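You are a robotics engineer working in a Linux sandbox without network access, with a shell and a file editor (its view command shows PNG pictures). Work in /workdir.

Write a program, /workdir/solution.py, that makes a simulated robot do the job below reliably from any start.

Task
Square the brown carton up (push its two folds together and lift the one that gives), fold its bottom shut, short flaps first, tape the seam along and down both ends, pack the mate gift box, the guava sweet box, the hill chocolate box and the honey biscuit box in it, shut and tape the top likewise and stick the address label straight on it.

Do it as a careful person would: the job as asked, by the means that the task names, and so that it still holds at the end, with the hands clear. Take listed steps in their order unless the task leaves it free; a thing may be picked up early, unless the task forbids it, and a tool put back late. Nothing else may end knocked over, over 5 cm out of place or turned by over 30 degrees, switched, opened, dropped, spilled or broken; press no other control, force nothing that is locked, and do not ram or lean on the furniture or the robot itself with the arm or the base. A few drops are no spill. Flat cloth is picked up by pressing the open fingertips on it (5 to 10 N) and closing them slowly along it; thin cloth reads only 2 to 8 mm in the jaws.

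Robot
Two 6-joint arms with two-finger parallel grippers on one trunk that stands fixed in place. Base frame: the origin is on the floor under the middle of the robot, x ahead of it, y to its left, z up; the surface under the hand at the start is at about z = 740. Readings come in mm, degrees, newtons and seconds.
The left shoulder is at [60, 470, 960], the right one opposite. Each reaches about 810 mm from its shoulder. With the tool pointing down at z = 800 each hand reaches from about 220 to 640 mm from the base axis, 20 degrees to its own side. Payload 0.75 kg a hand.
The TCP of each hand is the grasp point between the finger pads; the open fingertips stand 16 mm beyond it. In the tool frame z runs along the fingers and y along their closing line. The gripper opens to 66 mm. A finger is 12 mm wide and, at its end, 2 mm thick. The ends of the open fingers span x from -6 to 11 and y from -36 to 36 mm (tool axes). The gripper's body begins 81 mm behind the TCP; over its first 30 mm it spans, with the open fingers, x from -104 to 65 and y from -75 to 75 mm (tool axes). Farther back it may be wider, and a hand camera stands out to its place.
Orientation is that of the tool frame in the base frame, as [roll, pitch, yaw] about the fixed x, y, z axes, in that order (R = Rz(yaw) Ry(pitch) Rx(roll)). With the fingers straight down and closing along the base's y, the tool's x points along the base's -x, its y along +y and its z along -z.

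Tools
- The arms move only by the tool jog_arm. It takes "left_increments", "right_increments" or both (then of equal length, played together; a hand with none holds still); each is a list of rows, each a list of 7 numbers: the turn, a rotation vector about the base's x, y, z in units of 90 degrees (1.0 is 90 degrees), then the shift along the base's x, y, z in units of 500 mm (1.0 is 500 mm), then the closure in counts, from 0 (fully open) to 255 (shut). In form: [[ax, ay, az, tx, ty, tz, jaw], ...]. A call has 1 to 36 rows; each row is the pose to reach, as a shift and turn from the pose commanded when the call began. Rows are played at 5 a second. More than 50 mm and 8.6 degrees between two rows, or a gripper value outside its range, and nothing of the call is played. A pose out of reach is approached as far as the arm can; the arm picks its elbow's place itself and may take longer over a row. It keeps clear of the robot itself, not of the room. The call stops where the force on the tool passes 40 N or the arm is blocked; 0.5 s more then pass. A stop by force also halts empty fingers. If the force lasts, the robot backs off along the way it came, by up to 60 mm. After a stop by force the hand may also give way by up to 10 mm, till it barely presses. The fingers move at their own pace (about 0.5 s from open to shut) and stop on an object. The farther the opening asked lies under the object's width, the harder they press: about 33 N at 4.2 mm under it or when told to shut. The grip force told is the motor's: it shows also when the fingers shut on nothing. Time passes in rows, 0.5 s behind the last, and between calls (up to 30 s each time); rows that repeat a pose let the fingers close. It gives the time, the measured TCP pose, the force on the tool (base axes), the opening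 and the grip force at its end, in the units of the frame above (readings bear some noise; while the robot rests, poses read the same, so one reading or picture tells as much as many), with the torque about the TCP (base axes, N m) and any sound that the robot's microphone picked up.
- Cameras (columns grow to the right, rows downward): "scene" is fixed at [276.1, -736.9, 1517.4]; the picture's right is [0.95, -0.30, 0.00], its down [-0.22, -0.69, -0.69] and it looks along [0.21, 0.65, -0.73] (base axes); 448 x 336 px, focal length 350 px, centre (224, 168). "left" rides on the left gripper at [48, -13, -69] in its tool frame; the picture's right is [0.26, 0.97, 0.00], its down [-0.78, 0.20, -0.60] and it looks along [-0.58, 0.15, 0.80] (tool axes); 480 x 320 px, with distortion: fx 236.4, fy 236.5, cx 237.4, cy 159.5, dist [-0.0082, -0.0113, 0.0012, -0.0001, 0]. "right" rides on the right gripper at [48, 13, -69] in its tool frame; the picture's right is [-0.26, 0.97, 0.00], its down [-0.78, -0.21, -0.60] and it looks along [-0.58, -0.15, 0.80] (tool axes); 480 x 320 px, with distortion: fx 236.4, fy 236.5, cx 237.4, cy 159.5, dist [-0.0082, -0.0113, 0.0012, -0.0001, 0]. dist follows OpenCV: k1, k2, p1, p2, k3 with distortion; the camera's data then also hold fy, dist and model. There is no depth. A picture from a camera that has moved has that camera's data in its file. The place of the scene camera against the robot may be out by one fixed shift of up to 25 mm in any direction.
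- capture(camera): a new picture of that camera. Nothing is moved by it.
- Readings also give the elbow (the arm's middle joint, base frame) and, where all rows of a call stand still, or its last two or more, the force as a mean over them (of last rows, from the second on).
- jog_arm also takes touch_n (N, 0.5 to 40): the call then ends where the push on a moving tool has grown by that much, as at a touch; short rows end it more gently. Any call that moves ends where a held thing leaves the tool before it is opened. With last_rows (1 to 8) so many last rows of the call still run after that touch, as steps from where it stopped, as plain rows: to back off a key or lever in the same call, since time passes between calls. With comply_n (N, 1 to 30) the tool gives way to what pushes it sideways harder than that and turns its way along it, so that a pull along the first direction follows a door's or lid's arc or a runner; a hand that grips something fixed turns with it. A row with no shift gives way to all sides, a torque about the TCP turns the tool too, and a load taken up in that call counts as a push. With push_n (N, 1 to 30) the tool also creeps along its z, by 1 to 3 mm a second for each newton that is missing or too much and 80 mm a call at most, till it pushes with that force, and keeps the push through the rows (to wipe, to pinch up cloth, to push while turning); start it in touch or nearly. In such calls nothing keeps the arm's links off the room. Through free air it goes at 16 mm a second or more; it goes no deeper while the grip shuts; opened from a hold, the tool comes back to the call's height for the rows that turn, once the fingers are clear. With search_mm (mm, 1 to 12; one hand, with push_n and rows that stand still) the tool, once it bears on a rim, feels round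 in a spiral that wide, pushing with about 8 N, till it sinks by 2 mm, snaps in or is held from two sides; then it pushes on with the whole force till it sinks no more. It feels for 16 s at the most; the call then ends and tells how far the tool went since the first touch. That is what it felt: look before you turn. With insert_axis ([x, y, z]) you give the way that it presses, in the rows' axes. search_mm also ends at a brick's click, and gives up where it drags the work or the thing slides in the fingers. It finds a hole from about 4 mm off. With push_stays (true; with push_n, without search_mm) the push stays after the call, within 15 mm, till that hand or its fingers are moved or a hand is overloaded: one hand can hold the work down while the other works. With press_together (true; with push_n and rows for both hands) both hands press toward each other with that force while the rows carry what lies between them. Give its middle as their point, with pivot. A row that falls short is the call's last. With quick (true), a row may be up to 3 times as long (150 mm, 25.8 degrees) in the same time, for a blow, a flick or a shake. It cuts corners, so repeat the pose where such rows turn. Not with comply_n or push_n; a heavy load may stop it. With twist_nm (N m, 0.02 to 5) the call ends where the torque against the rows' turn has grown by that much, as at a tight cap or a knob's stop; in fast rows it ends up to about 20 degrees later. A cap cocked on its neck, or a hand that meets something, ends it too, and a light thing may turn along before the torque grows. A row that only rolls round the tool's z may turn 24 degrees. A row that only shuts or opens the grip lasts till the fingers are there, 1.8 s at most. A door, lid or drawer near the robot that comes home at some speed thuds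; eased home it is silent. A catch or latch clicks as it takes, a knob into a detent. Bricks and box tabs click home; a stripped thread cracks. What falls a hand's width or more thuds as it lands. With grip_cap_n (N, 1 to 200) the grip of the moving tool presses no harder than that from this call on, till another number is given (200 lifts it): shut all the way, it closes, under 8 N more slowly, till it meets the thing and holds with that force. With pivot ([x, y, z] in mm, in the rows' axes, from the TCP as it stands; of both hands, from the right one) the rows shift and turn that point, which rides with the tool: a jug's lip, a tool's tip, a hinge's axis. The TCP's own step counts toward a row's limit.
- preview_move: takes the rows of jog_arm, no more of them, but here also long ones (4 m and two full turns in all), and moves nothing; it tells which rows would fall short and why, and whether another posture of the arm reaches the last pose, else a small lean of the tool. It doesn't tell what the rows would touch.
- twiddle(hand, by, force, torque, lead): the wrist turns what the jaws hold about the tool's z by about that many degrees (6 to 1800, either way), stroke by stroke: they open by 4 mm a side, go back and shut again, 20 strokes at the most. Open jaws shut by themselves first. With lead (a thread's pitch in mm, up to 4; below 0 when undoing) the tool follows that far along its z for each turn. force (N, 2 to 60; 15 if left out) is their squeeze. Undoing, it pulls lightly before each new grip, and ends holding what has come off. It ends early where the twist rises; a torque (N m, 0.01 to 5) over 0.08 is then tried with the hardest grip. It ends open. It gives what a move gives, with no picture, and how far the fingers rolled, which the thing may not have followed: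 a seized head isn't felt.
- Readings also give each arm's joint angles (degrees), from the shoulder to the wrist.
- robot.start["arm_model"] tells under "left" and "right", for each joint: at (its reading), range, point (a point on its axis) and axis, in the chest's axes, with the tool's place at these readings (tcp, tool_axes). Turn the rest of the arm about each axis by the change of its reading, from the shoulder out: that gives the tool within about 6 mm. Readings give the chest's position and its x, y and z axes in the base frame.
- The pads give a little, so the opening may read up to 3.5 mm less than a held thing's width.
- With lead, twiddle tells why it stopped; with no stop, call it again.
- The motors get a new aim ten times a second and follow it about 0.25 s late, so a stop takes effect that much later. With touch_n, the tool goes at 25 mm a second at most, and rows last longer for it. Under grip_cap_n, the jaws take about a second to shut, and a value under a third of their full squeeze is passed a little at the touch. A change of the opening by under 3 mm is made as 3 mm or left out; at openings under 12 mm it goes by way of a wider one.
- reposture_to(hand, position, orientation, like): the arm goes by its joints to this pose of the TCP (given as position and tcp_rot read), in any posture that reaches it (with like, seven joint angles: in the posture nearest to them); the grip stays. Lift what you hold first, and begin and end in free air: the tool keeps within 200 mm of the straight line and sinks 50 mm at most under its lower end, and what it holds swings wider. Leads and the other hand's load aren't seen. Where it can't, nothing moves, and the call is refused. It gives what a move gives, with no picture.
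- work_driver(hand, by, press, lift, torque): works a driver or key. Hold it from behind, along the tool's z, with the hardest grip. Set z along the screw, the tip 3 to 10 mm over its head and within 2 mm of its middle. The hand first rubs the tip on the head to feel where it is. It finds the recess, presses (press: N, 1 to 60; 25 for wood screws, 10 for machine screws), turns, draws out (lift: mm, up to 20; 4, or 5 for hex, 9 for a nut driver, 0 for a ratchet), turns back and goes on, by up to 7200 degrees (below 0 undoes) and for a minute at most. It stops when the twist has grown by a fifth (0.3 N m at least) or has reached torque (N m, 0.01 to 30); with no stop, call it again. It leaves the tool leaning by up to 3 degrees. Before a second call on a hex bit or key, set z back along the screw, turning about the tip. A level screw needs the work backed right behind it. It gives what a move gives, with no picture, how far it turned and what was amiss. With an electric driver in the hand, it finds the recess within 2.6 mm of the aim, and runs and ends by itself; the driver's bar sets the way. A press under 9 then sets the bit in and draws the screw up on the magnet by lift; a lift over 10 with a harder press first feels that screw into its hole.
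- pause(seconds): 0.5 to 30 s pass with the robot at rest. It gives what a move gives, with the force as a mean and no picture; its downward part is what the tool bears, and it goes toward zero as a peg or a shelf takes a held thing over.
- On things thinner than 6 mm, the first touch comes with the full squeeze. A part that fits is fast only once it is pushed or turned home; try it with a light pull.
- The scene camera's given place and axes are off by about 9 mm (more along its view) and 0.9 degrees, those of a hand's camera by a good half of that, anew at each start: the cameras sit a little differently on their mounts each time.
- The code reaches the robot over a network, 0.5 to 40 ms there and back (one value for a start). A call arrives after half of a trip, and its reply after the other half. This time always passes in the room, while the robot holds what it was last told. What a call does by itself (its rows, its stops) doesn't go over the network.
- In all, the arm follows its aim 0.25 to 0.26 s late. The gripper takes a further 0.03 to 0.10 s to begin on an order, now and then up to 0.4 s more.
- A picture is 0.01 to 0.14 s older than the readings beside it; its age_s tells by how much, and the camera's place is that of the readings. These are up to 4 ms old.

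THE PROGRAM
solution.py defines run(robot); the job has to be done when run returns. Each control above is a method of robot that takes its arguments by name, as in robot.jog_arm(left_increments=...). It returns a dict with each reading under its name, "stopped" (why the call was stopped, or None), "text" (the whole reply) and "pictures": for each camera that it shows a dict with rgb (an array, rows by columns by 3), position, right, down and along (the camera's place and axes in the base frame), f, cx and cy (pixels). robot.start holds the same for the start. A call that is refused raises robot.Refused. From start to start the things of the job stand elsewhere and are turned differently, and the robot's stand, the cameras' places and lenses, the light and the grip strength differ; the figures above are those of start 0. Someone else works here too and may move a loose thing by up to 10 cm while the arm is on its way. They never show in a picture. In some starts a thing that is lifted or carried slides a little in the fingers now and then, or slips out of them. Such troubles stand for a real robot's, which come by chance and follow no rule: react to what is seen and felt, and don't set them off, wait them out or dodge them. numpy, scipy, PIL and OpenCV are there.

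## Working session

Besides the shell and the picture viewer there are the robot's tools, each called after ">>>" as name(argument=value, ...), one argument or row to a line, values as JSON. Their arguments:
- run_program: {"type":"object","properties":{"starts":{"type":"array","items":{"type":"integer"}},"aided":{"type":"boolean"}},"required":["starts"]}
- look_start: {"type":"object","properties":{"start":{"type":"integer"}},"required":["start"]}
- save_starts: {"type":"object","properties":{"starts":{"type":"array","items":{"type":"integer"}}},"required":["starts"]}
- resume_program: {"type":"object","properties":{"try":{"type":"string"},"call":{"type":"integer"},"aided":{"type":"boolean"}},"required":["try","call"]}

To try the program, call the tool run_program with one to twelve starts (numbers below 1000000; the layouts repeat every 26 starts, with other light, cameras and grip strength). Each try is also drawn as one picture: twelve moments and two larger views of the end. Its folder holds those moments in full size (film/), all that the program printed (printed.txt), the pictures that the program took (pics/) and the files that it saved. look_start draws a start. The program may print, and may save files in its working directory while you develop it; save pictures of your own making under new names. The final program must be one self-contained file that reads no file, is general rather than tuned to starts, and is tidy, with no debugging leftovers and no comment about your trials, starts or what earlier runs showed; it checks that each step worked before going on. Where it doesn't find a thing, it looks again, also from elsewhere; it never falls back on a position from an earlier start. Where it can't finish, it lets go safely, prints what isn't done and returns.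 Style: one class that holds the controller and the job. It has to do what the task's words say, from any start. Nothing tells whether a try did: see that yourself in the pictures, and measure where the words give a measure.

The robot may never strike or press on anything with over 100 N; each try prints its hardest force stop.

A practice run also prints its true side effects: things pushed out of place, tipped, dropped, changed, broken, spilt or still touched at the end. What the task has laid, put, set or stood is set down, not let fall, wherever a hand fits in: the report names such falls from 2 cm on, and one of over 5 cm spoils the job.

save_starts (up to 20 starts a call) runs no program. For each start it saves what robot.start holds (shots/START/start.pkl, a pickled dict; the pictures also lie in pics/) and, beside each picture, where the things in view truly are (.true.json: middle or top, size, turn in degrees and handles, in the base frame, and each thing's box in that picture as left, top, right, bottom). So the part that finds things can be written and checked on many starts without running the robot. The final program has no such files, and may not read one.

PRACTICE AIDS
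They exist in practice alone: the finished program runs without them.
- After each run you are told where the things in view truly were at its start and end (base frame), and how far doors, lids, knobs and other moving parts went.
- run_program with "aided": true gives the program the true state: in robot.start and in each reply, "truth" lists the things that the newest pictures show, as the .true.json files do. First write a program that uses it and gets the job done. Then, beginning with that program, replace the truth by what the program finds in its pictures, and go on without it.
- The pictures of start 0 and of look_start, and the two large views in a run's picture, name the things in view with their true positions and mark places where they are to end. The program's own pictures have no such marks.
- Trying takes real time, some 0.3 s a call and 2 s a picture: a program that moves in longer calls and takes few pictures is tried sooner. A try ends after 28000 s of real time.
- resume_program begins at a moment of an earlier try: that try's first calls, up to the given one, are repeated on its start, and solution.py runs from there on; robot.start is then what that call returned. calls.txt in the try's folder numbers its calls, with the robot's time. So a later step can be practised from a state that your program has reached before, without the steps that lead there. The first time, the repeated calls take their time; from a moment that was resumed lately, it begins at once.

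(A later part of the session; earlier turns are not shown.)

```bash
cd /workdir; cat src/c_see.py src/d_start.py
```

```text
    # Seeing

    def look(self, hand):
        """A picture from a hand's camera, with a mask for each colour."""
        reply = self.robot.capture(camera=hand)
        return self.view_of(hand, reply['pictures'][hand], self.joints(hand), self.read(hand))

    def view_of(self, hand, shot, joints, pose):
        lens = np.array([[shot['f'], 0, shot['cx']], [0, shot.get('fy', shot['f']), shot['cy']], [0, 0, 1]])
        rgb = cv2.undistort(shot['rgb'], lens, vec(*shot.get('dist', [0] * 5))).astype(np.float32)
        view = SimpleNamespace(hand=hand, lens=lens, rgb=rgb, joints=joints, eye=vec(*shot['position']),
                               axes=np.column_stack([shot['right'], shot['down'], shot['along']]))
        fingers = np.zeros(rgb.shape[:2], np.uint8)
        for side in (-1, 1):
            corners = [vec(x * (8 + .325 * d), side * (pose[2] / 2 - 2 + y * (6 + .46 * d)), FINGERTIP + 2 - d)
                       for d in (0, 72) for x in (-1, 1) for y in (0, 1)]
            pixels = self.project(view, corners @ pose[1].T + pose[0], np.zeros(15))
            cv2.fillConvexPoly(fingers, cv2.convexHull(pixels.astype(np.int32)), 1)
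        scene = rgb[..., 1][(fingers == 0) & (rgb.min(2) < 190)]
        smooth = cv2.GaussianBlur(rgb, (0, 0), .7) * np.float32(np.clip(105 / np.median(scene), 1, 2.5))
        light = np.log(smooth + 8)
        tint = light[..., ::2] - light[..., 1:2]
        table = (np.abs(tint - self.table_tint[hand]).max(2) < .13) & (tint.max(2) < -.06) & (smooth[..., 1] > 50)
        if table.mean() > .05:
            self.table_tint[hand] = np.median(tint[table], 0)
        tint = tint - self.table_tint[hand].astype(np.float32)
        nearest = np.argmin([(tint[..., 0] - r) ** 2 + (tint[..., 1] - b) ** 2 for _, r, b in TINTS], 0)
        names = [name for name, _, _ in TINTS]
        nearest[(smooth.max(2) < 13) | (fingers > 0) & (smooth.max(2) < 90)] = names.index('grey')
        masks = {name: (np.array(names) == name)[nearest].astype(np.float32) for name in set(names)}
        masks['white'] = masks['grey'] * (smooth.min(2) > 150)
        masks['hidden'] = cv2.morphologyEx(masks['grey'] - masks['white'], cv2.MORPH_OPEN, np.ones((4, 4)))
        for name, size in ('card', 5), ('white', 7), ('red', 7), ('purple', 7), ('yellow', 7), ('green', 11):
            solid = cv2.medianBlur(masks[name], 3)
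            masks[name] = cv2.morphologyEx(solid, cv2.MORPH_CLOSE, cv2.getStructuringElement(cv2.MORPH_ELLIPSE, (size, size)))
        eye, frame = self.camera(view)
        rays = np.dstack([*np.mgrid[:rgb.shape[0], :rgb.shape[1]][::-1], np.ones(rgb.shape[:2])]) @ (frame @ np.linalg.inv(lens)).T
        floor = (eye[0] - TABLE_EDGE) * rays[..., 2] > (eye[2] - TABLE) * rays[..., 0]
        masks['unclear'] = np.maximum(masks['hidden'], floor)  # the floor has the colour of card
        view.masks = masks
        return view

    def camera(self, view, fault=None):
        """The true place and axes of the camera that took a view."""
        fault = self.fault[view.hand] if fault is None else fault
        read, tool, _ = forward(view.hand, view.joints)
        true, true_tool, _ = forward(view.hand, view.joints + fault[:6])
        eye = true + fault[6:9] + true_tool @ ((view.eye - read) @ tool + fault[9:12])
        return eye, true_tool @ tool.T @ view.axes @ turn(fault[12:])

    def project(self, view, points, fault=None):
        eye, frame = self.camera(view, fault)
        rays = (points - eye) @ frame @ view.lens.T
        return rays[..., :2] / np.maximum(rays[..., 2:], 1)

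    def floor_map(self, views, colour, height):
        """Per cell of the table: 1 where the views show the colour at that height, -1 where another, 0 if hidden."""
        votes, weights = 0, 1e-3
        for view in views:
            pixels = self.project(view, self.cells + Z * height)
            rays = self.cells + Z * height - view.eye
            seen = sample(1 - view.masks['hidden'] * (.7 if colour == 'white' else 1), pixels)
            seen = seen * (rays[..., 2] ** 2 / (rays ** 2).sum(2)) ** 2
            votes, weights = votes + seen * (2 * sample(view.masks[colour], pixels) - 1), weights + seen
        return (votes / (weights + .05)).astype(np.float32)

    def scan(self, views, colour, height, size, yaws, allowed=True):
        """Where a level rectangle of a colour fits best, as (x, y, yaw) and a score up to 1."""
        chart, best = self.floor_map(views, colour, height), (None, -1)
        half = int(np.hypot(*size) / 2 / CELL) + 6
        grid = np.stack(np.mgrid[-half:half + 1, -half:half + 1], -1) * CELL
        for yaw in yaws:
            out = (np.abs(grid @ turn(Z * yaw)[:2, :2]) - vec(*size) / 2).max(2)
            inner, rim = out < 0, (out > 3) & (out < 22)
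            score = cv2.filter2D(chart, -1, (.6 * inner / inner.sum() - .4 * rim / rim.sum()).astype(np.float32),
                                 borderType=cv2.BORDER_CONSTANT) * allowed
            if score.max() > best[1]:
                best = vec(*self.cells[np.unravel_index(score.argmax(), score.shape)][:2], yaw), score.max()
        return best

    def cover(self, views, shape, guess, strides):
        """Shifts a model of card until its silhouettes cover the card in the views."""
        charts = [cv2.resize((2 * v.masks['card'] - 1) * (1 - v.masks['unclear']), None, fx=.25, fy=.25, interpolation=cv2.INTER_AREA)
                  for v in views]

        def score(values):
            total = 0
            for view, chart in zip(views, charts):
                silhouette = np.zeros(chart.shape, np.uint8)
                for corners in np.clip(self.project(view, shape(values)) * 2, -8000, 8000).astype(np.int32):
                    cv2.fillConvexPoly(silhouette, corners, 1, shift=3)
                total += (chart * silhouette).sum()
            return total

        best = vec(*guess)
        for scale, stride in itertools.product((4, 4, 4, 2, 2, 1, 1), np.diag(strides)[np.nonzero(strides)]):
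            best = max((best, best + stride * scale, best - stride * scale), key=score)
        return best

    def edges(self, view, colour, quads, reach):
        """Seeks the colour's edge across the model's outline: which points, their normals and where it was found."""
        face, edge, share, normal = outline(self.project(view, quads), view.rgb.shape)
        if not len(face):
            return None
        start = self.project(view, quads[face, edge] * (1 - share[:, None]) + quads[face, (edge + 1) % 4] * share[:, None])
        steps = np.arange(-reach - 4, reach + 4.1, .5)
        lines = start[:, None] + steps[:, None] * normal[:, None]
        total = np.cumsum(sample(view.masks[colour], lines), 1)
        fall, where = (2 * total[:, 8:-8] - total[:, :-16] - total[:, 16:]) / 8, steps[8:-8] + .25
        best = np.argmax(fall - .25 * np.abs(where) / reach, 1)
        shades = sample(view.rgb, lines)
        slope = np.linalg.norm(shades[:, 2:] - shades[:, :-2], axis=2) ** 3 * (np.abs(steps[1:-1] - where[best, None]) < 1.8)
        found = start + normal * (slope @ steps[1:-1] / (slope.sum(1) + 1e-9))[:, None]
        shown = 1 - view.masks['unclear' if colour == 'card' else 'hidden'] * (colour != 'white')
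        good = (fall.max(1) > .55) & (sample(shown, (found + 4 * normal)[None])[0] > .5)
        open_view = sample(shown, (start + 4 * normal)[None])[0] > .5
        return SimpleNamespace(view=view, face=face[good], edge=edge[good], share=share[good, None],
                               normal=normal[good], found=found[good], expected=(open_view | good).sum())

    def fit(self, views, model, guess, spread, reaches=(14, 8, 4, 3), calibrate=False):
        """Fits a model, which gives (colour, quads) pairs, to the outlines in the views.

        With `calibrate` the arms' faults are fitted along with it. Returns the values, their
        uncertainty, and the share of the outline in view that agrees."""
        n = len(guess)
        prior, spread = vec(*guess), vec(*spread)
        values = prior.copy()
        if calibrate:
            prior, spread = np.r_[prior, np.zeros(30)], np.r_[spread, FAULT_SPREAD, FAULT_SPREAD]
            values = np.r_[values, self.fault[LEFT], self.fault[RIGHT]]

        def faults(v):
            return dict(zip(HANDS, v[n:].reshape(2, -1))) if calibrate else self.fault

        def misses(v):
            parts, fault, out = model(v[:n]), faults(v), []
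            for k, m in marks:
                quads = parts[k][1]
                points = quads[m.face, m.edge] * (1 - m.share) + quads[m.face, (m.edge + 1) % 4] * m.share
                out.append(((self.project(m.view, points, fault[m.view.hand]) - m.found) * m.normal).sum(1))
            return np.concatenate(out)

        for reach in reaches:
            marks = [(k, self.edges(view, colour, quads, reach))
                     for view in views for k, (colour, quads) in enumerate(model(values[:n]))]
            marks = [(k, m) for k, m in marks if m]
            if sum(len(m.face) for _, m in marks) < 8:
                return values[:n], spread[:n], 0
            miss = left = misses(values)
            slope = np.array([misses(values + step) - miss for step in np.eye(len(values)) * .02]).T / .02
            for scale in (reach, reach / 2, reach / 4, reach / 4):
                weighted = slope.T / (1 + (left / scale) ** 2) / EDGE_NOISE ** 2
                information = weighted @ slope + np.diag(spread ** -2.0)
                step = -np.linalg.solve(information, weighted @ miss + (values - prior) / spread ** 2)
                left = miss + slope @ step
            values = values + step
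            self.fault = faults(values)
        agree = (np.abs(left) < 2).sum() / sum(m.expected for _, m in marks)
        return values[:n], np.sqrt(np.diag(np.linalg.inv(information)))[:n], agree

    # Finding the things

    def survey(self):
        """Finds everything on the table, and learns from these pictures how the arms' readings err."""
        stations = {LEFT: [((290, 260, 1200), (430, 130), 0), ((300, 90, 1120), (400, -110), 60),
                           ((440, 200, 1110), (430, -20), -55), ((330, 330, 1130), (430, 260), -20)],
                    RIGHT: [((290, -340, 1220), (430, -270), 0), ((400, -480, 1130), (410, -300), 55),
                            ((330, -190, 1130), (410, -230), -60), ((370, -540, 1130), (460, -520), 10)]}
        views = []
        for station in zip(*stations.values()):
            self.travel({h: [watching(h, vec(*eye), vec(*target, TABLE), roll)]
                         for h, (eye, target, roll) in zip(HANDS, station)})
            views += [self.look(h) for h in HANDS]
        self.study(views)

    def study(self, views):
        x, y = self.cells[..., 0], self.cells[..., 1]
        place, score = self.scan(views[1::2], 'card', 10, (410, 270), range(-135, -44, 5), x > 220)
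        if score < .3:
            raise RuntimeError('the flat carton is not to be seen')
        guess = place - 205 * heading(place[2])
        self.flat, _, agree = self.fit(views, lambda v: [('card', flat_shape(*v))], guess, (50, 50, 10),
                                       (32, 20, 12, 6, 4), calibrate=True)
        if agree < .5:
            raise RuntimeError('the flat carton does not look as it should')
        table = cv2.morphologyEx((self.floor_map(views, 'table', 0) > .3).astype(np.uint8), cv2.MORPH_OPEN, np.ones((7, 7)))
        self.tabletop = cv2.fillConvexPoly(np.zeros_like(table), cv2.convexHull(cv2.findNonZero(table)), 1) > 0
        found = {name: self.seek_box(name, views, y > place[1]) for name in BOXES}
        found = {name: box for name, box in found.items() if box is not None}

        def model(v):
            return [('card', flat_shape(*v[:3]))] + [(BOXES[name][0], faces(*block((*w[:2], TABLE), w[2], BOXES[name][1])))
                                                     for name, w in zip(found, v[3:].reshape(-1, 3))]

        guess = np.r_[self.flat, np.ravel([(*box.foot[:2], box.yaw) for box in found.values()])]
        values = self.fit(views, model, guess, (50, 50, 10) * (len(found) + 1), (6, 4, 3), calibrate=True)[0]
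        self.flat = values[:3]
        for name, w in zip(found, values[3:].reshape(-1, 3)):
            self.note_box(name, SimpleNamespace(foot=vec(*w[:2], TABLE), yaw=w[2], size=BOXES[name][1]))
        self.seek_label(views)
        self.seek_gun(views, y < place[1])
        self.floor = self.floor_map(views, 'table', 0) > 0
        for box in found.values():
            self.floor |= np.hypot(x - box.foot[0], y - box.foot[1]) < 75
        self.floor &= self.tabletop
        self.keep_free = self.body(LEFT, self.at_folds(*self.flat_spot(-90))[LEFT])
        self.goal = {h: self.corrected(h, self.aim[h], 1) for h in HANDS}

    def seek_box(self, name, views, region=True, expected=None):
        """Looks for a box on the table: where it is expected, else anywhere, lying flat or on its side."""
        colour, (length, width, height) = BOXES[name]
        best = None, .62
        tries = [(expected.size, 0, (*expected.foot[:2], expected.yaw))] if expected else []
        for size, handicap, place in tries + [((length, width, height), 0, None), ((length, height, width), .12, None)]:
            if place is None:
                place, score = self.scan(views, colour, size[2], size[:2], range(0, 180, 10), self.tabletop & region)
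                if score < .4:
                    continue
            values, doubt, agree = self.fit(views, lambda v: [(colour, faces(*block(v[:3], v[3], size)))],
                                            (*place[:2], TABLE, place[2]), (20, 20, 1.5, 10))
            if agree - handicap > best[1] and doubt[:2].max() < 6:
                best = SimpleNamespace(foot=vec(*values[:2], TABLE), yaw=values[3], size=size), agree - handicap
            if best[1] > .8:
                break
        return best[0]

    def note_box(self, name, box):
        self.boxes[name], self.obstacles[name] = box, block(box.foot, box.yaw, box.size)

    def see_boxes(self, views):
        """Notes the boxes that have been moved since they were last seen."""
        for name in set(self.boxes) - set(self.packed):
            box = self.seek_box(name, views, self.cells[..., 1] > -200, self.boxes[name])
            if box and norm(box.foot - self.boxes[name].foot) > 12:
                self.note_box(name, box)

    def seek_label(self, views):
        """Looks for the label on its feeder; its yaw points from its free end into the feeder."""
        place, score = self.scan(views, 'white', LABEL_HEIGHT, LABEL, range(-60, 61, 6),
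                                 self.tabletop & (self.cells[..., 1] > self.flat[1] - 60))
        if score < .4:
            return False
        self.label = self.fit(views, lambda v: [('white', faces(*block((*v[:2], TABLE), v[2], (*LABEL, LABEL_HEIGHT)))[:1])],
                              place, (20, 20, 10), (8, 4, 3))[0]
        self.note_label()
        return True

    def note_label(self):
        foot, yaw = vec(*self.label[:2], TABLE), self.label[2]
        self.obstacles['feeder'] = block(foot + 26 * heading(yaw), yaw, (122, 120, LABEL_HEIGHT + 1))
        self.obstacles['label'] = block(foot + (LABEL_HEIGHT - 4) * Z, yaw, (*LABEL, 8))

    def seek_gun(self, views, region=True):
        """Looks for the tape gun on the table, by the red of its handle and hub."""
        handle, score = self.scan(views, 'red', 42, (116, 24), range(-90, 90, 6), self.tabletop & region)
        if score < .35:
            return False
        chart = self.floor_map(views, 'red', 56) * self.tabletop

        def hub_seen(place):
            hub = place + turn(Z * place[2]) @ HUB
            return chart[np.linalg.norm(self.cells[..., :2] - hub[:2], axis=2) < 34].sum()

        guess = max((vec(*handle[:2], yaw) + turn(Z * yaw) @ vec(93, 17, 0) for yaw in (handle[2], handle[2] + 180)), key=hub_seen)
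        values, _, agree = self.fit(views, lambda v: [('red', gun_shape(vec(*v[:2], TABLE + 29), turn(Z * v[2])))],
                                    guess, (25, 25, 10), (16, 8, 4, 3))
        if agree < .55:
            return False
        self.gun = values
        self.obstacles['gun'] = block((*values[:2], TABLE), values[2], (307, 125, 58))
        return True

    def search(self, hand, what, seek, near):
        """Looks from further and further places round `near` until seek(views) succeeds."""
        views = []
        for offset in (0, 0), (0, 160), (0, -160), (130, 0), (-110, 0):
            target = vec(*(near[:2] + offset), TABLE)
            toward = unit((SHOULDER[hand] - target) * (1, 1, 0))
            poses = [watching(hand, target + toward * back + Z * 400, target) for back in range(40, 400, 40)]
            poses = [p for p in poses if leeway(hand, p) > 5]
            if poses:
                self.repose(hand, poses[0], False)
                views.append(self.look(hand))
                if seek(views):
                    return
        raise RuntimeError(f'the {what} is not to be seen')

    # The boxes

    def box_grip(self, box, end, lean, offset=0, tilt=0):
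        """The open jaws astride a box, with the camera toward one of its ends."""
        way = heading(box.yaw) * end
        height = max(box.size[2] - 18, 6 + OPEN / 2 * sin(abs(tilt)))
        return tips_at(box.foot + way * offset + Z * height, turn(way * tilt) @ leaning(way, (way, lean)), OPEN)

    def free_grip(self, hand, blocks, *grip, tilts=(0, 9, -9, 17, -17)):
        """Such a grip that the hand can reach, tilted sideways as little as it must be; else None."""
        for tilt in tilts:
            pose = self.box_grip(*grip, tilt)
            if (all(leeway(hand, p) > 3 for p in (pose, backed(pose, 50), raised(pose)))
                    and all(clearance(self.body(hand, p), blocks) > 4 for p in (pose, backed(pose, 50)))):
                return pose
        return None

    def packing_ends(self, name, box):
        """The ends of a box with which the left hand can take it as it must for packing."""
        blocks = self.blocks(name, 'table', 'carton') + [block((*PACK_SPOT[:2], TABLE), PACK_SPOT[2], (200, 265, 195))]
        return [end for end in (1, -1) if self.free_grip(LEFT, blocks, box, end, *STACKS[name][1:])]

    def well_placed(self, name, box):
        shape = block(box.foot, box.yaw, box.size)
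        return (faces(*shape)[..., 1].min() > max(105, self.flat[1] + 60) and clearance(self.keep_free, [shape]) > 14
                and bool(self.packing_ends(name, box)))

    def parking_plan(self, name, hand, suits, span):
        """A grip on a box, a free spot in a span of y that suits it, and the pose there."""
        box, blocks = self.boxes[name], self.blocks(name, 'table')
        grips = [(end, lean) for lean in (0, 15, -15, 28, -25, 38) for end in (1, -1)
                 if self.free_grip(hand, blocks, box, end, lean, 0)][:3]
        rim = np.array([(a, b, 0) for a in np.linspace(-.5, .5, 5) for b in (-.5, 0, .5)]) * box.size
        floor = cv2.erode(self.floor.astype(np.uint8), np.ones((7, 7)))
        spots = sorted(itertools.product(range(240, 640, 15), range(*span, 15), range(0, 180, 15)),
                       key=lambda s: s[1] + .5 * abs(s[0] - 340) + .4 * abs(s[2] - 90))
        for gap, (x, y, yaw) in itertools.product((34, 24), spots if grips else ()):
            points = rim @ turn(Z * yaw).T + (x, y, TABLE + 10)
            cells = np.round((points - self.cells[0, 0])[:, :2] / CELL).astype(int)
            if (norm(vec(x, y, 0) - SHOULDER[hand] * (1, 1, 0)) > 720 or clearance(points, blocks) < gap
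                    or not floor[tuple(np.minimum(cells, np.array(floor.shape) - 1).T)].all()):
                continue
            spot = SimpleNamespace(foot=vec(x, y, TABLE), yaw=yaw, size=box.size)
            for (end, lean), way in itertools.product(grips, (1, -1)) if suits(spot) else ():
                if place := self.free_grip(hand, blocks, spot, way, lean, 0, tilts=[0] if hand == LEFT else (0, 12, -12)):
                    return end, lean, spot, shifted(place, 0, 0)
        return None

    def find_box(self, name, hand=LEFT):
        def seek(views):
            box = self.seek_box(name, views, self.cells[..., 1] > -330)
            if box:
                self.note_box(name, box)
            return box

        self.search(hand, name, seek, self.boxes[name].foot if name in self.boxes else vec(400, 150, TABLE))

    def take_box(self, hand, name, end, lean, offset=0):
        """Looks closely at a box and grips it. Returns False if it has to be planned anew."""
        box, blocks = self.boxes[name], self.blocks(name, 'table')
        grip = self.free_grip(hand, blocks, box, end, lean, offset) or self.box_grip(box, end, lean, offset)
        stations = [shifted(backed(grip, back), grip[1][:, 0] * aside + up * Z) for back, aside, up in ((105, 22, 0), (75, 0, 0), (40, 0, 45))]
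        self.travel({hand: [max(stations, key=lambda p: min(leeway(hand, p), clearance(self.body(hand, p), blocks) - 5, 3))]})
        seen = self.seek_box(name, [self.look(hand)], np.linalg.norm(self.cells - box.foot, axis=2) < 150, box)
        if not seen:
            self.find_box(name, hand)
            return False
        seen.yaw = box.yaw + wrap(seen.yaw - box.yaw, 180)
        self.note_box(name, seen)
        if norm(seen.foot - box.foot) > 14 or abs(seen.yaw - box.yaw) > 10 or seen.size != box.size:
            return False
        twist = turn(Z * (seen.yaw - box.yaw))
        grip = seen.foot + twist @ (grip[0] - box.foot), twist @ grip[1], OPEN
        self.go(hand, backed(grip, 36))
        self.settle([hand])
        self.go(hand, grip, step=15)
        if self.lag(hand) @ grip[1][:, 2] < 9:
            self.grip([hand], 0, grip_cap_n=14)
            if self.holds(hand, box.size[1]):
                upright = self.box_grip(seen, end, lean, offset)
                corners = faces(*self.obstacles.pop(name)).reshape(-1, 3)
                self.load[hand] = (corners - upright[0]) @ upright[1]
                return True
        self.go(hand, grip, backed(grip, 70), step=20, grip_cap_n=200)
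        return False

    def carried(self, hand, name, stop):
        """Whether the box is still in the hand; if not, it is looked for where it fell."""
        if not stop and self.holds(hand, self.boxes[name].size[1]):
            return True
        self.load[hand] = np.zeros((0, 3))
        self.boxes[name].foot = vec(*self.tips(hand)[:2], TABLE)
        self.go(hand, backed(self.goal[hand], 40, OPEN), grip_cap_n=200)
        self.find_box(name, hand)
        return False

    def put_box(self, hand):
        self.grip([hand], OPEN, grip_cap_n=200)
        self.load[hand] = np.zeros((0, 3))

    def park(self, name, relay):
        """Tries to move a box out of the carton's way or, as a relay, to where the left hand reaches it well.

        Returns False if there is no way to."""
        def handy(spot):
            return any(self.free_grip(LEFT, self.blocks(name, 'table'), spot, end, 0, 0) for end in (1, -1))

        hand = RIGHT if relay else LEFT
        plan = (self.parking_plan(name, hand, handy, (-90, 200)) if relay else
                self.parking_plan(name, hand, lambda spot: self.well_placed(name, spot), (150, 460)))
        if not plan:
            return False
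        end, lean, spot, place = plan
        other = LEFT if relay else RIGHT
        if relay or self.goal[RIGHT][0][1] > -250:
            self.travel({other: [shifted(self.resting(other), -SIDE[other] * 120 * Y)]})
        if self.take_box(hand, name, end, lean):
            stop = self.travel({hand: [raised(self.goal[hand]), raised(place)]}, step=55, swing=14, hold=0)
            if self.carried(hand, name, stop) and self.carried(hand, name, self.go(hand, shifted(place, -2 * Z), step=20)):
                self.put_box(hand)
                self.go(hand, backed(place, 60, OPEN))
                self.note_box(name, spot)
        return True

    def make_room(self):
        """Moves the boxes that lie where the carton will be worked on; returns whether there were any to move."""
        for name in BOXES:
            if name not in self.boxes:
                self.find_box(name)
        for moves in range(14):
            astray = sorted((n for n in BOXES if not self.well_placed(n, self.boxes[n])), key=lambda n: -self.boxes[n].foot[1])
            if not any(self.park(name, relay) for relay in (False, True) for name in astray):
                break
        if min(box.foot[1] for box in self.boxes.values()) < 120:
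            raise RuntimeError('a box is in the way and cannot be moved')
        return moves > 0
```

```bash
cd /workdir; cat src/e_open.py src/f_flaps.py
```

```text
    # Opening the carton

    def overview(self):
        self.travel({h: [self.resting(h)] for h in HANDS})
        views = [self.look(h) for h in HANDS]
        self.see_boxes(views[:1])
        return views

    def find_card(self, views, shape, guesses, strides, spread):
        """Fits a model of the carton; looks again from higher up if the views do not bear it out."""
        for rise in (0, 50, 95):
            if rise:
                self.travel({h: [shifted(self.resting(h), vec(-.3, -SIDE[h] * .5, 1) * rise)] for h in HANDS})
                views = [self.look(h) for h in HANDS]
            best = None, .5
            for guess, share in itertools.product(guesses, (1, 0)):
                start = self.cover(views, lambda v: shape(*v), guess, np.multiply(strides, share))
                values, _, agree = self.fit(views, lambda v: [('card', shape(*v))], start, spread, (10, 6, 4) if share else (24, 14, 8, 4))
                best = max(best, (values, agree), key=lambda fit: fit[1])
                if agree > .7:
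                    break
            if best[0] is not None:
                return best[0]
        raise RuntimeError('the carton is not to be seen as it should be')

    def see_flat(self, views):
        self.flat = self.find_card(views, flat_shape, [self.flat], (8, 8, 2), (30, 30, 10))

    def see_tube(self, views, guesses):
        self.tube = self.find_card(views, tube_shape, guesses, (8, 8, 2, 4), (30, 30, 10, 20))
        corners = tube_shape(*self.tube).reshape(-1, 3)
        self.obstacles['carton'] = block((*corners.mean(0)[:2], TABLE), self.tube[2],
                                         (np.ptp(corners @ heading(self.tube[2])), 275, np.ptp(corners[:, 2])))

    def at_fold(self, hand, point, yaw, opening=OPEN, lean=15):
        """A hand that leans away from the flat carton, with its lower fingertip at a point."""
        out = heading(yaw) * SIDE[hand]
        return tips_at(point, leaning(-heading(yaw + 90), (out, lean)), opening, -SIDE[hand])

    def at_folds(self, x, y, yaw, heights=(TABLE, TABLE)):
        """Both hands with a fingertip just outside a fold."""
        return {LEFT: self.at_fold(LEFT, vec(x, y, heights[0]) - 16 * heading(yaw), yaw, 0, 38),
                RIGHT: self.at_fold(RIGHT, vec(x, y, heights[1]) + 424 * heading(yaw), yaw)}

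    def flat_cost(self, x, y, yaw):
        """How ill a place of the flat carton suits the work on it."""
        fold, u, w = vec(x, y, TABLE + 5), heading(yaw), heading(yaw + 90)
        rim = np.array([fold + u * a + w * b + Z * max(z, -a) for a in range(-75, 421, 25) for b in range(-138, 139, 46) for z in (0, 70)])
        blocks = self.blocks('table', 'carton', *BOXES)
        gaps = [clearance(rim, blocks) - 14] + [clearance(self.body(*hand), blocks) - 8 for hand in self.at_folds(x, y, yaw).items()]
        gaps += [x - 355, 435 - x, y + 112, 3 * (8 - abs(yaw + 90))]
        return (abs(x - 395) + abs(y + 10) + abs(yaw + 90)) / 10 - 4 * sum(min(0, gap) for gap in gaps)

    def flat_spot(self, yaw):
        return vec(*min(itertools.product(range(360, 500, 7), range(-105, 56, 10), [yaw]), key=lambda s: self.flat_cost(*s)))

    def on_flat(self, hand, place, distance, lean):
        """Shut fingers on the flat carton, at a distance from its left fold, leaning toward their shoulder."""
        point = vec(*place[:2], TABLE + 12) + heading(place[2]) * distance
        return tips_at(point, leaning(-X, (unit((SHOULDER[hand] - point) * (1, 1, 0)), lean)), 0)

    def drag_flat(self, holds, spot):
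        self.travel({LEFT: [self.resting(LEFT)]} | {h: [shifted(self.on_flat(h, self.flat, *holds[h]), 70 * Z)] for h in holds})
        before = self.flat
        self.see_flat([self.look(h) for h in HANDS])
        if norm(self.flat - before) < 25:
            self.move({h: [shifted(self.on_flat(h, self.flat, *holds[h]), -8 * Z)] for h in holds}, step=20, hold=1)
            press = {h: (self.tips(h)[2] - TABLE - 12 - 7) * Z for h in holds}
            self.move({h: [shifted(self.on_flat(h, self.flat + (spot - self.flat) * k, *holds[h]), press[h]) for k in (0, .35, .7, 1.06)]
                       for h in holds}, step=18, swing=4, hold=1)
            self.move({h: [shifted(self.pose(h), 50 * Z, 0)] for h in holds})
            self.flat = spot

    def place_flat(self):
        """Brings the flat carton to where both hands reach its folds freely; only two hands can turn it."""
        for attempt in range(8):
            self.see_flat(self.overview())
            spot = self.flat_spot(-90)
            lean = next((a for a in range(10, 45, 3) if all(leeway(LEFT, shifted(self.on_flat(LEFT, place, 45, a), up * Z)) > 3
                                                            for place in (self.flat, spot) for up in (0, 70))), None)
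            spot = spot if lean else self.flat_spot(self.flat[2])
            in_place = self.flat_cost(*self.flat) < self.flat_cost(*spot) + 12 + 6 * attempt
            self.keep_free = self.body(LEFT, self.at_folds(*(self.flat if in_place else spot))[LEFT])
            if self.make_room():
                continue
            if in_place:
                return
            self.drag_flat({LEFT: (45, lean), RIGHT: (320, 10)} if lean else {RIGHT: (205, 0)}, spot)

    def pinch_folds(self):
        """Sets a fingertip of each hand against a fold. Returns the right one's place, or None if that fails."""
        def poses(*heights):
            return {h: [self.at_folds(*self.flat, z)[h] for z in heights] for h in HANDS}

        self.travel(poses((TABLE + 75,) * 2))
        before = self.flat
        self.see_flat([self.look(h) for h in HANDS])
        if norm(self.flat - before) > 9:
            return None
        self.move(poses((TABLE + 22,) * 2, (TABLE - 4,) * 2), step=20, hold=1)
        heights = [self.tips(hand, -SIDE[hand])[2] + lift for hand, lift in ((LEFT, -4), (RIGHT, 6))]
        if max(heights) < TABLE + 20:
            self.move(poses(heights))
            self.settle([RIGHT], 1.5, 3)
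            for push in (44, 10, 8, 8):
                self.go(RIGHT, shifted(self.goal[RIGHT], -push * heading(self.flat[2])), step=10)
                if self.lag(RIGHT) @ -heading(self.flat[2]) > 15:
                    return self.tips(RIGHT, -1)
        self.move({h: [shifted(self.pose(h), 70 * Z)] for h in HANDS})
        return None

    def swing_wall(self, foot, *arc, **options):
        """Leads the right fingertip round the carton's right foot, through (angle, radius, push, press, lean)."""
        u = heading(self.flat[2])
        return self.go(RIGHT, *(self.at_fold(RIGHT, foot + radius * (u * cos(angle) + Z * sin(angle)) - push * u - press * Z,
                                             self.flat[2], OPEN, lean) for angle, radius, push, press, lean in arc), **options)

    def raise_fold(self, fold):
        """Lifts the right fold, pushes till it gives and takes the walls upright. Returns the right foot, or None."""
        u, stop = heading(self.flat[2]), self.tips(LEFT)
        foot = fold - 170 * u - 2 * Z
        self.swing_wall(foot, (1, 170, 20, 0, 15), (14, 170, 22, 0, 15), (28, 170, 16, 0, 15), step=10)
        for push in (30, 42, 54, 64):
            if self.swing_wall(foot, (28, 170, push, 0, 15), step=6, hold=1):
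                break
            if norm(self.tips(RIGHT, -1) - self.tips(LEFT)) < norm(fold - stop) - 7:
                self.swing_wall(foot, *((a, 166, 10, 0, 15) for a in (34, 44, 55, 66, 76)), step=14)
                foot = foot + ((self.tips(LEFT) - stop) @ u) * u
                if norm(self.lag(RIGHT)) < 30 and not self.swing_wall(foot, (84, 159, 8, 0, 17), (92, 150, 10, 2, 18), step=10):
                    return foot
                break
        self.swing_wall(foot, (28, 185, 0, 0, 15), (2, 200, 0, 0, 15), (2, 215, 0, -80, 15), step=20)
        self.go(LEFT, shifted(self.goal[LEFT], 70 * Z - 30 * u))
        return None

    def square_up(self):
        """Pushes the two folds together, lifts the right one, and takes the walls well past upright, as they spring back."""
        for _ in range(6):
            self.place_flat()
            fold = self.pinch_folds()
            foot = None if fold is None else self.raise_fold(fold)
            if foot is None:
                continue
            yaw = self.flat[2]
            u = heading(yaw)
            press = np.clip(13 + self.lag(RIGHT)[2], -6, 8)
            self.go(RIGHT, shifted(self.goal[RIGHT], -press * Z))
            self.go(LEFT, shifted(self.goal[LEFT], 60 * Z - 45 * u), shifted(self.goal[LEFT], 190 * Z - 150 * u), step=40)
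            self.swing_wall(foot, *((a, 174 - 20 / sin(a), (150 - a) / 6, press + (140 - a) / 9, 18) for a in (100, 110, 119, 127, 135, 135)), step=15)
            self.obstacles['carton'] = block((*(foot - 90 * u)[:2], TABLE), yaw, (320, 275, 172))
            self.swing_wall(foot, *((a, 174 - 20 / sin(a), -4, press, 18) for a in (122, 108, 94, 82)), (68, 180, 0, 0, 18), (65, 260, 0, 0, 20), step=20)
            self.see_tube(self.overview(), [(*(foot - 2 * HALF_LENGTH * u)[:2], yaw, angle) for angle in (70, 35, 3)])
            if self.tube[3] > 55:
                return
            del self.obstacles['carton']
            if self.tube[3] > 12:
                break
            self.flat = self.tube[:3]
        raise RuntimeError('the carton does not open')

    def hanging(self, hinge, yaw, tip, opening=0):
        """The right hand on the long flap by which the opened carton is tipped upright."""
        axis, side, out = (turn(Z * yaw) @ turn(Y * tip)).T
        way = axis * cos(20) + side * sin(20)
        return hinge - 64 * axis - 10 * side, axes(way, np.cross(way, out)), opening

    def stand_up(self):
        """Takes the opened carton by its upper bottom flap and stands it bottom up."""
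        for _ in range(3):
            x, y, yaw, angle = self.tube
            u, yaw = heading(yaw), yaw + 90
            wall = 2 * HALF_WIDTH * (u * cos(angle) + Z * sin(angle))
            hinge = vec(x, y, TABLE + 3) + HALF_LENGTH * u + wall - WALL / 2 * heading(yaw)
            self.travel({RIGHT: [backed(self.hanging(hinge + up * Z, yaw, 12, OPEN), 52) for up in (110, -12)]}, step=60)
            self.go(RIGHT, self.hanging(hinge - 6 * Z, yaw, 7, OPEN), step=20)
            self.go(RIGHT, self.hanging(hinge - 2 * Z, yaw, 4), hold=4)
            if self.holds(RIGHT, 4, 2.2):
                break
            self.go(RIGHT, *(backed(self.hanging(hinge + up * Z, yaw, 12, OPEN), 52) for up in (-12, 110)))
            self.see_tube(self.overview(), [self.tube])
        else:
            raise RuntimeError('the flap is not to be gripped')
        to_middle = HALF_WIDTH * vec(-sin(angle), cos(angle), 0)
        start, end = vec(440, -135, 990) + to_middle, vec(*BOTTOM_SPOT[:2], 975)
        way = [self.hanging(vec(x, hinge[1] + (-135 - hinge[1]) * tip / 90, z), yaw * (1 - tip / 90), tip)
               for x, z, tip in ((hinge[0] - 5, 960, 10), (365, 1000, 35), (400, 1000, 65), (440, 990, 90))]
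        for share in np.linspace(.125, 1, 8):
            yaw = (BOTTOM_SPOT[2] - 180) * share
            way.append(self.hanging(start + (end - start) * share - turn(Z * yaw) @ to_middle, yaw, 90))
        self.go(RIGHT, *way, shifted(way[-1], -30 * Z), step=24, swing=7.5, hold=3)
        self.settle([RIGHT], tries=1)
        self.go(RIGHT, shifted(way[-1], -51 * Z), step=8, hold=1)
        self.grip([RIGHT], 40)
        self.go(RIGHT, backed(self.goal[RIGHT], 70))
        self.note_carton(TABLE + 2 * FLAP + WALL - 86, (*BOTTOM_SPOT, angle - 90, 0, 0, 0, 0))
        self.see_carton(self.overview())

    # The flaps

    def note_carton(self, rim, values):
        """`values` are those of carton_shape: place, shear and the flaps' angles."""
        self.carton = SimpleNamespace(rim=rim, place=vec(*values[:3]), shear=values[3], flaps=vec(*values[4:]))
        size = 2 * HALF_WIDTH + 6, 2 * HALF_LENGTH + 6 + 2 * HALF_WIDTH * abs(sin(values[3])), rim - TABLE + FLAP * cos(min(values[4:]))
        self.obstacles['carton'] = block((*values[:2], TABLE), values[2], size)

    def see_carton(self, views, flaps=None):
        """Finds the standing carton, with its flaps near the given angles, or as they were."""
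        c = self.carton
        self.note_carton(c.rim, self.find_card(views, lambda *v: carton_shape(c.rim, *v), [(*c.place, c.shear, *(flaps or c.flaps))],
                                               (8, 8, 2, 0, 0, 0, 0, 0), (30, 30, 10, 8, 8, 8, 8, 8)))

    def frame(self, place=None):
        """The middle of the carton's rim, and its axes along and across."""
        x, y, yaw = self.carton.place if place is None else place
        return vec(x, y, self.carton.rim), heading(yaw + 90), heading(yaw)

    def on_flap(self, hinge, out, angle, radius, tool, opening):
        """The outer fingertip on a flap that is folded in by an angle."""
        point = hinge + radius * (Z * cos(angle) - out * sin(angle)) + 2 * (out * cos(angle) + Z * sin(angle))
        return tips_at(point, tool, opening, np.sign(tool[:, 1] @ out))

    def on_short_flap(self, hand, angle, opening, place=None, shear=0, lean=17, radius=None):
        """The left hand works the near short flap and the right hand the far one."""
        middle, along, across = self.frame(place)
        end, across = -SIDE[hand], turn(Z * shear) @ across
        out = end * np.cross(Z, across)
        tool = leaning(end * across, (end * across, lean - min(angle, 84) / 12), (out, min(angle / 2, 45)))
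        hinge = middle + end * HALF_LENGTH * along - 4 * Z - 12 * across
        return self.on_flap(hinge, out, angle, radius or 66 - min(angle, 100) / 10, tool, opening)

    def fold_short_flaps(self, spot):
        """Squares the carton by its short flaps and folds them in; the hands stay on them."""
        for _ in range(3):
            c = self.carton
            pinch = {h: next(p for p in (self.on_short_flap(h, 0, 4, None, c.shear, lean) for lean in range(17, 42, 3))
                             if leeway(h, backed(p, 45)) > 3) for h in HANDS}
            self.travel({h: [backed(pinch[h], 48, OPEN)] for h in HANDS})
            self.move({h: [shifted(pinch[h], 0, OPEN)] for h in HANDS}, step=20)
            self.grip(HANDS, 0)
            if all(self.holds(h, 4, 2.2) for h in HANDS):
                break
            self.move({h: [shifted(pinch[h], 0, OPEN), backed(pinch[h], 48, OPEN)] for h in HANDS})
            self.see_carton(self.overview())
        else:
            raise RuntimeError('the short flaps are not to be gripped')
        self.move({h: [shifted(self.on_short_flap(h, 0, 4, c.place + (spot - c.place) * k, c.shear + (2 - c.shear) * k), 0, 0)
                       for k in (.25, .5, .75, 1)] for h in HANDS}, step=15, swing=4, hold=1)
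        self.note_carton(c.rim, (*spot, 0, 0, 0, 0, 0))
        wipe = (8, 12), (16, 18), (24, 24), (34, 30), (46, 36), (60, 40), (75, 36), (90, 28), (100, 20)
        if not self.follow({h: [self.on_short_flap(h, *w) for w in wipe] for h in HANDS}):
            raise RuntimeError('the short flaps do not fold')

    def wedged(self, distance, up, lean, opening):
        """The right hand over the seam, by its far fingertip."""
        middle, along, across = self.frame()
        tool = leaning(-across, (-across, 13), (-along, lean))
        return tips_at(middle + distance * along + up * Z, tool, opening, np.sign(tool[:, 1] @ -along))

    def on_long_flap(self, hand, *way):
        """The side of the shut fingers on a long flap's edge, through (angle, press).

        A push on the flap's face would slide the carton. The left hand works the back flap."""
        middle, along, across = self.frame()
        out, (distance, slant), poses = -SIDE[hand] * across, {LEFT: (95, 27), RIGHT: (-10, 0)}[hand], []
        for angle, press in way:
            tool = leaning(out, (out, np.interp(angle, (20, 90), (83, 55))), (along, slant))
            edge = middle + distance * along + (HALF_WIDTH + 1 - FLAP * sin(angle)) * out + FLAP * cos(angle) * Z
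            poses.append((edge - press * Z - tool @ vec(12, 0, 1), tool, 0))
        return poses

    def trap_short_flaps(self):
        """Holds both short flaps down with the outsides of the right fingers until the back flap lies over them."""
        self.drop_lead(*HANDS)
        wedge = (-62, -14, 38, 20), (-48, -16, 26, 24), (-34, -21, 16, 40), (-28, -27, 7, OPEN)
        self.move({LEFT: [self.on_short_flap(LEFT, 104, 0, radius=r) for r in (50, 46, 46, 46)],
                   RIGHT: [self.wedged(*a) for a in wedge]}, step=12)
        self.settle([RIGHT], tries=1)
        self.go(LEFT, shifted(self.on_short_flap(LEFT, 80, 0, radius=46), 40 * Z + 25 * self.frame()[1]),
                *self.on_long_flap(LEFT, (50, -75), (0, -22)), swing=8)
        self.go(LEFT, *self.on_long_flap(LEFT, (0, 22), (15, 22), (30, 20), (45, 17), (57, 15)), step=10)
        self.go(RIGHT, self.wedged(-20, -27, 3, 40), self.wedged(-10, 70, 0, 20), *self.on_long_flap(RIGHT, (45, -70), (0, -22)), swing=8)

    def fold_long_flaps(self):
        """Creases each long flap flat; they spring half way back, and keep the short ones down."""
        self.trap_short_flaps()
        down, up = ((70, 14), (82, 14), (92, 18), (92, 18)), ((72, 0), (52, -8), (45, -45))
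        self.move({LEFT: self.on_long_flap(LEFT, *down, *up),
                   RIGHT: self.on_long_flap(RIGHT, (0, -10), (0, 5), (0, 22), (10, 22), (20, 22), (30, 20), (45, 17))}, step=12)
        self.go(RIGHT, *self.on_long_flap(RIGHT, (57, 15), *down, *up), step=12)
        self.note_carton(self.carton.rim, (*self.carton.place, 0, 88, 88, 50, 50))
        self.see_carton(self.overview())
        if self.carton.flaps[2:].min() < 30:
            raise RuntimeError('the long flaps do not fold')
```

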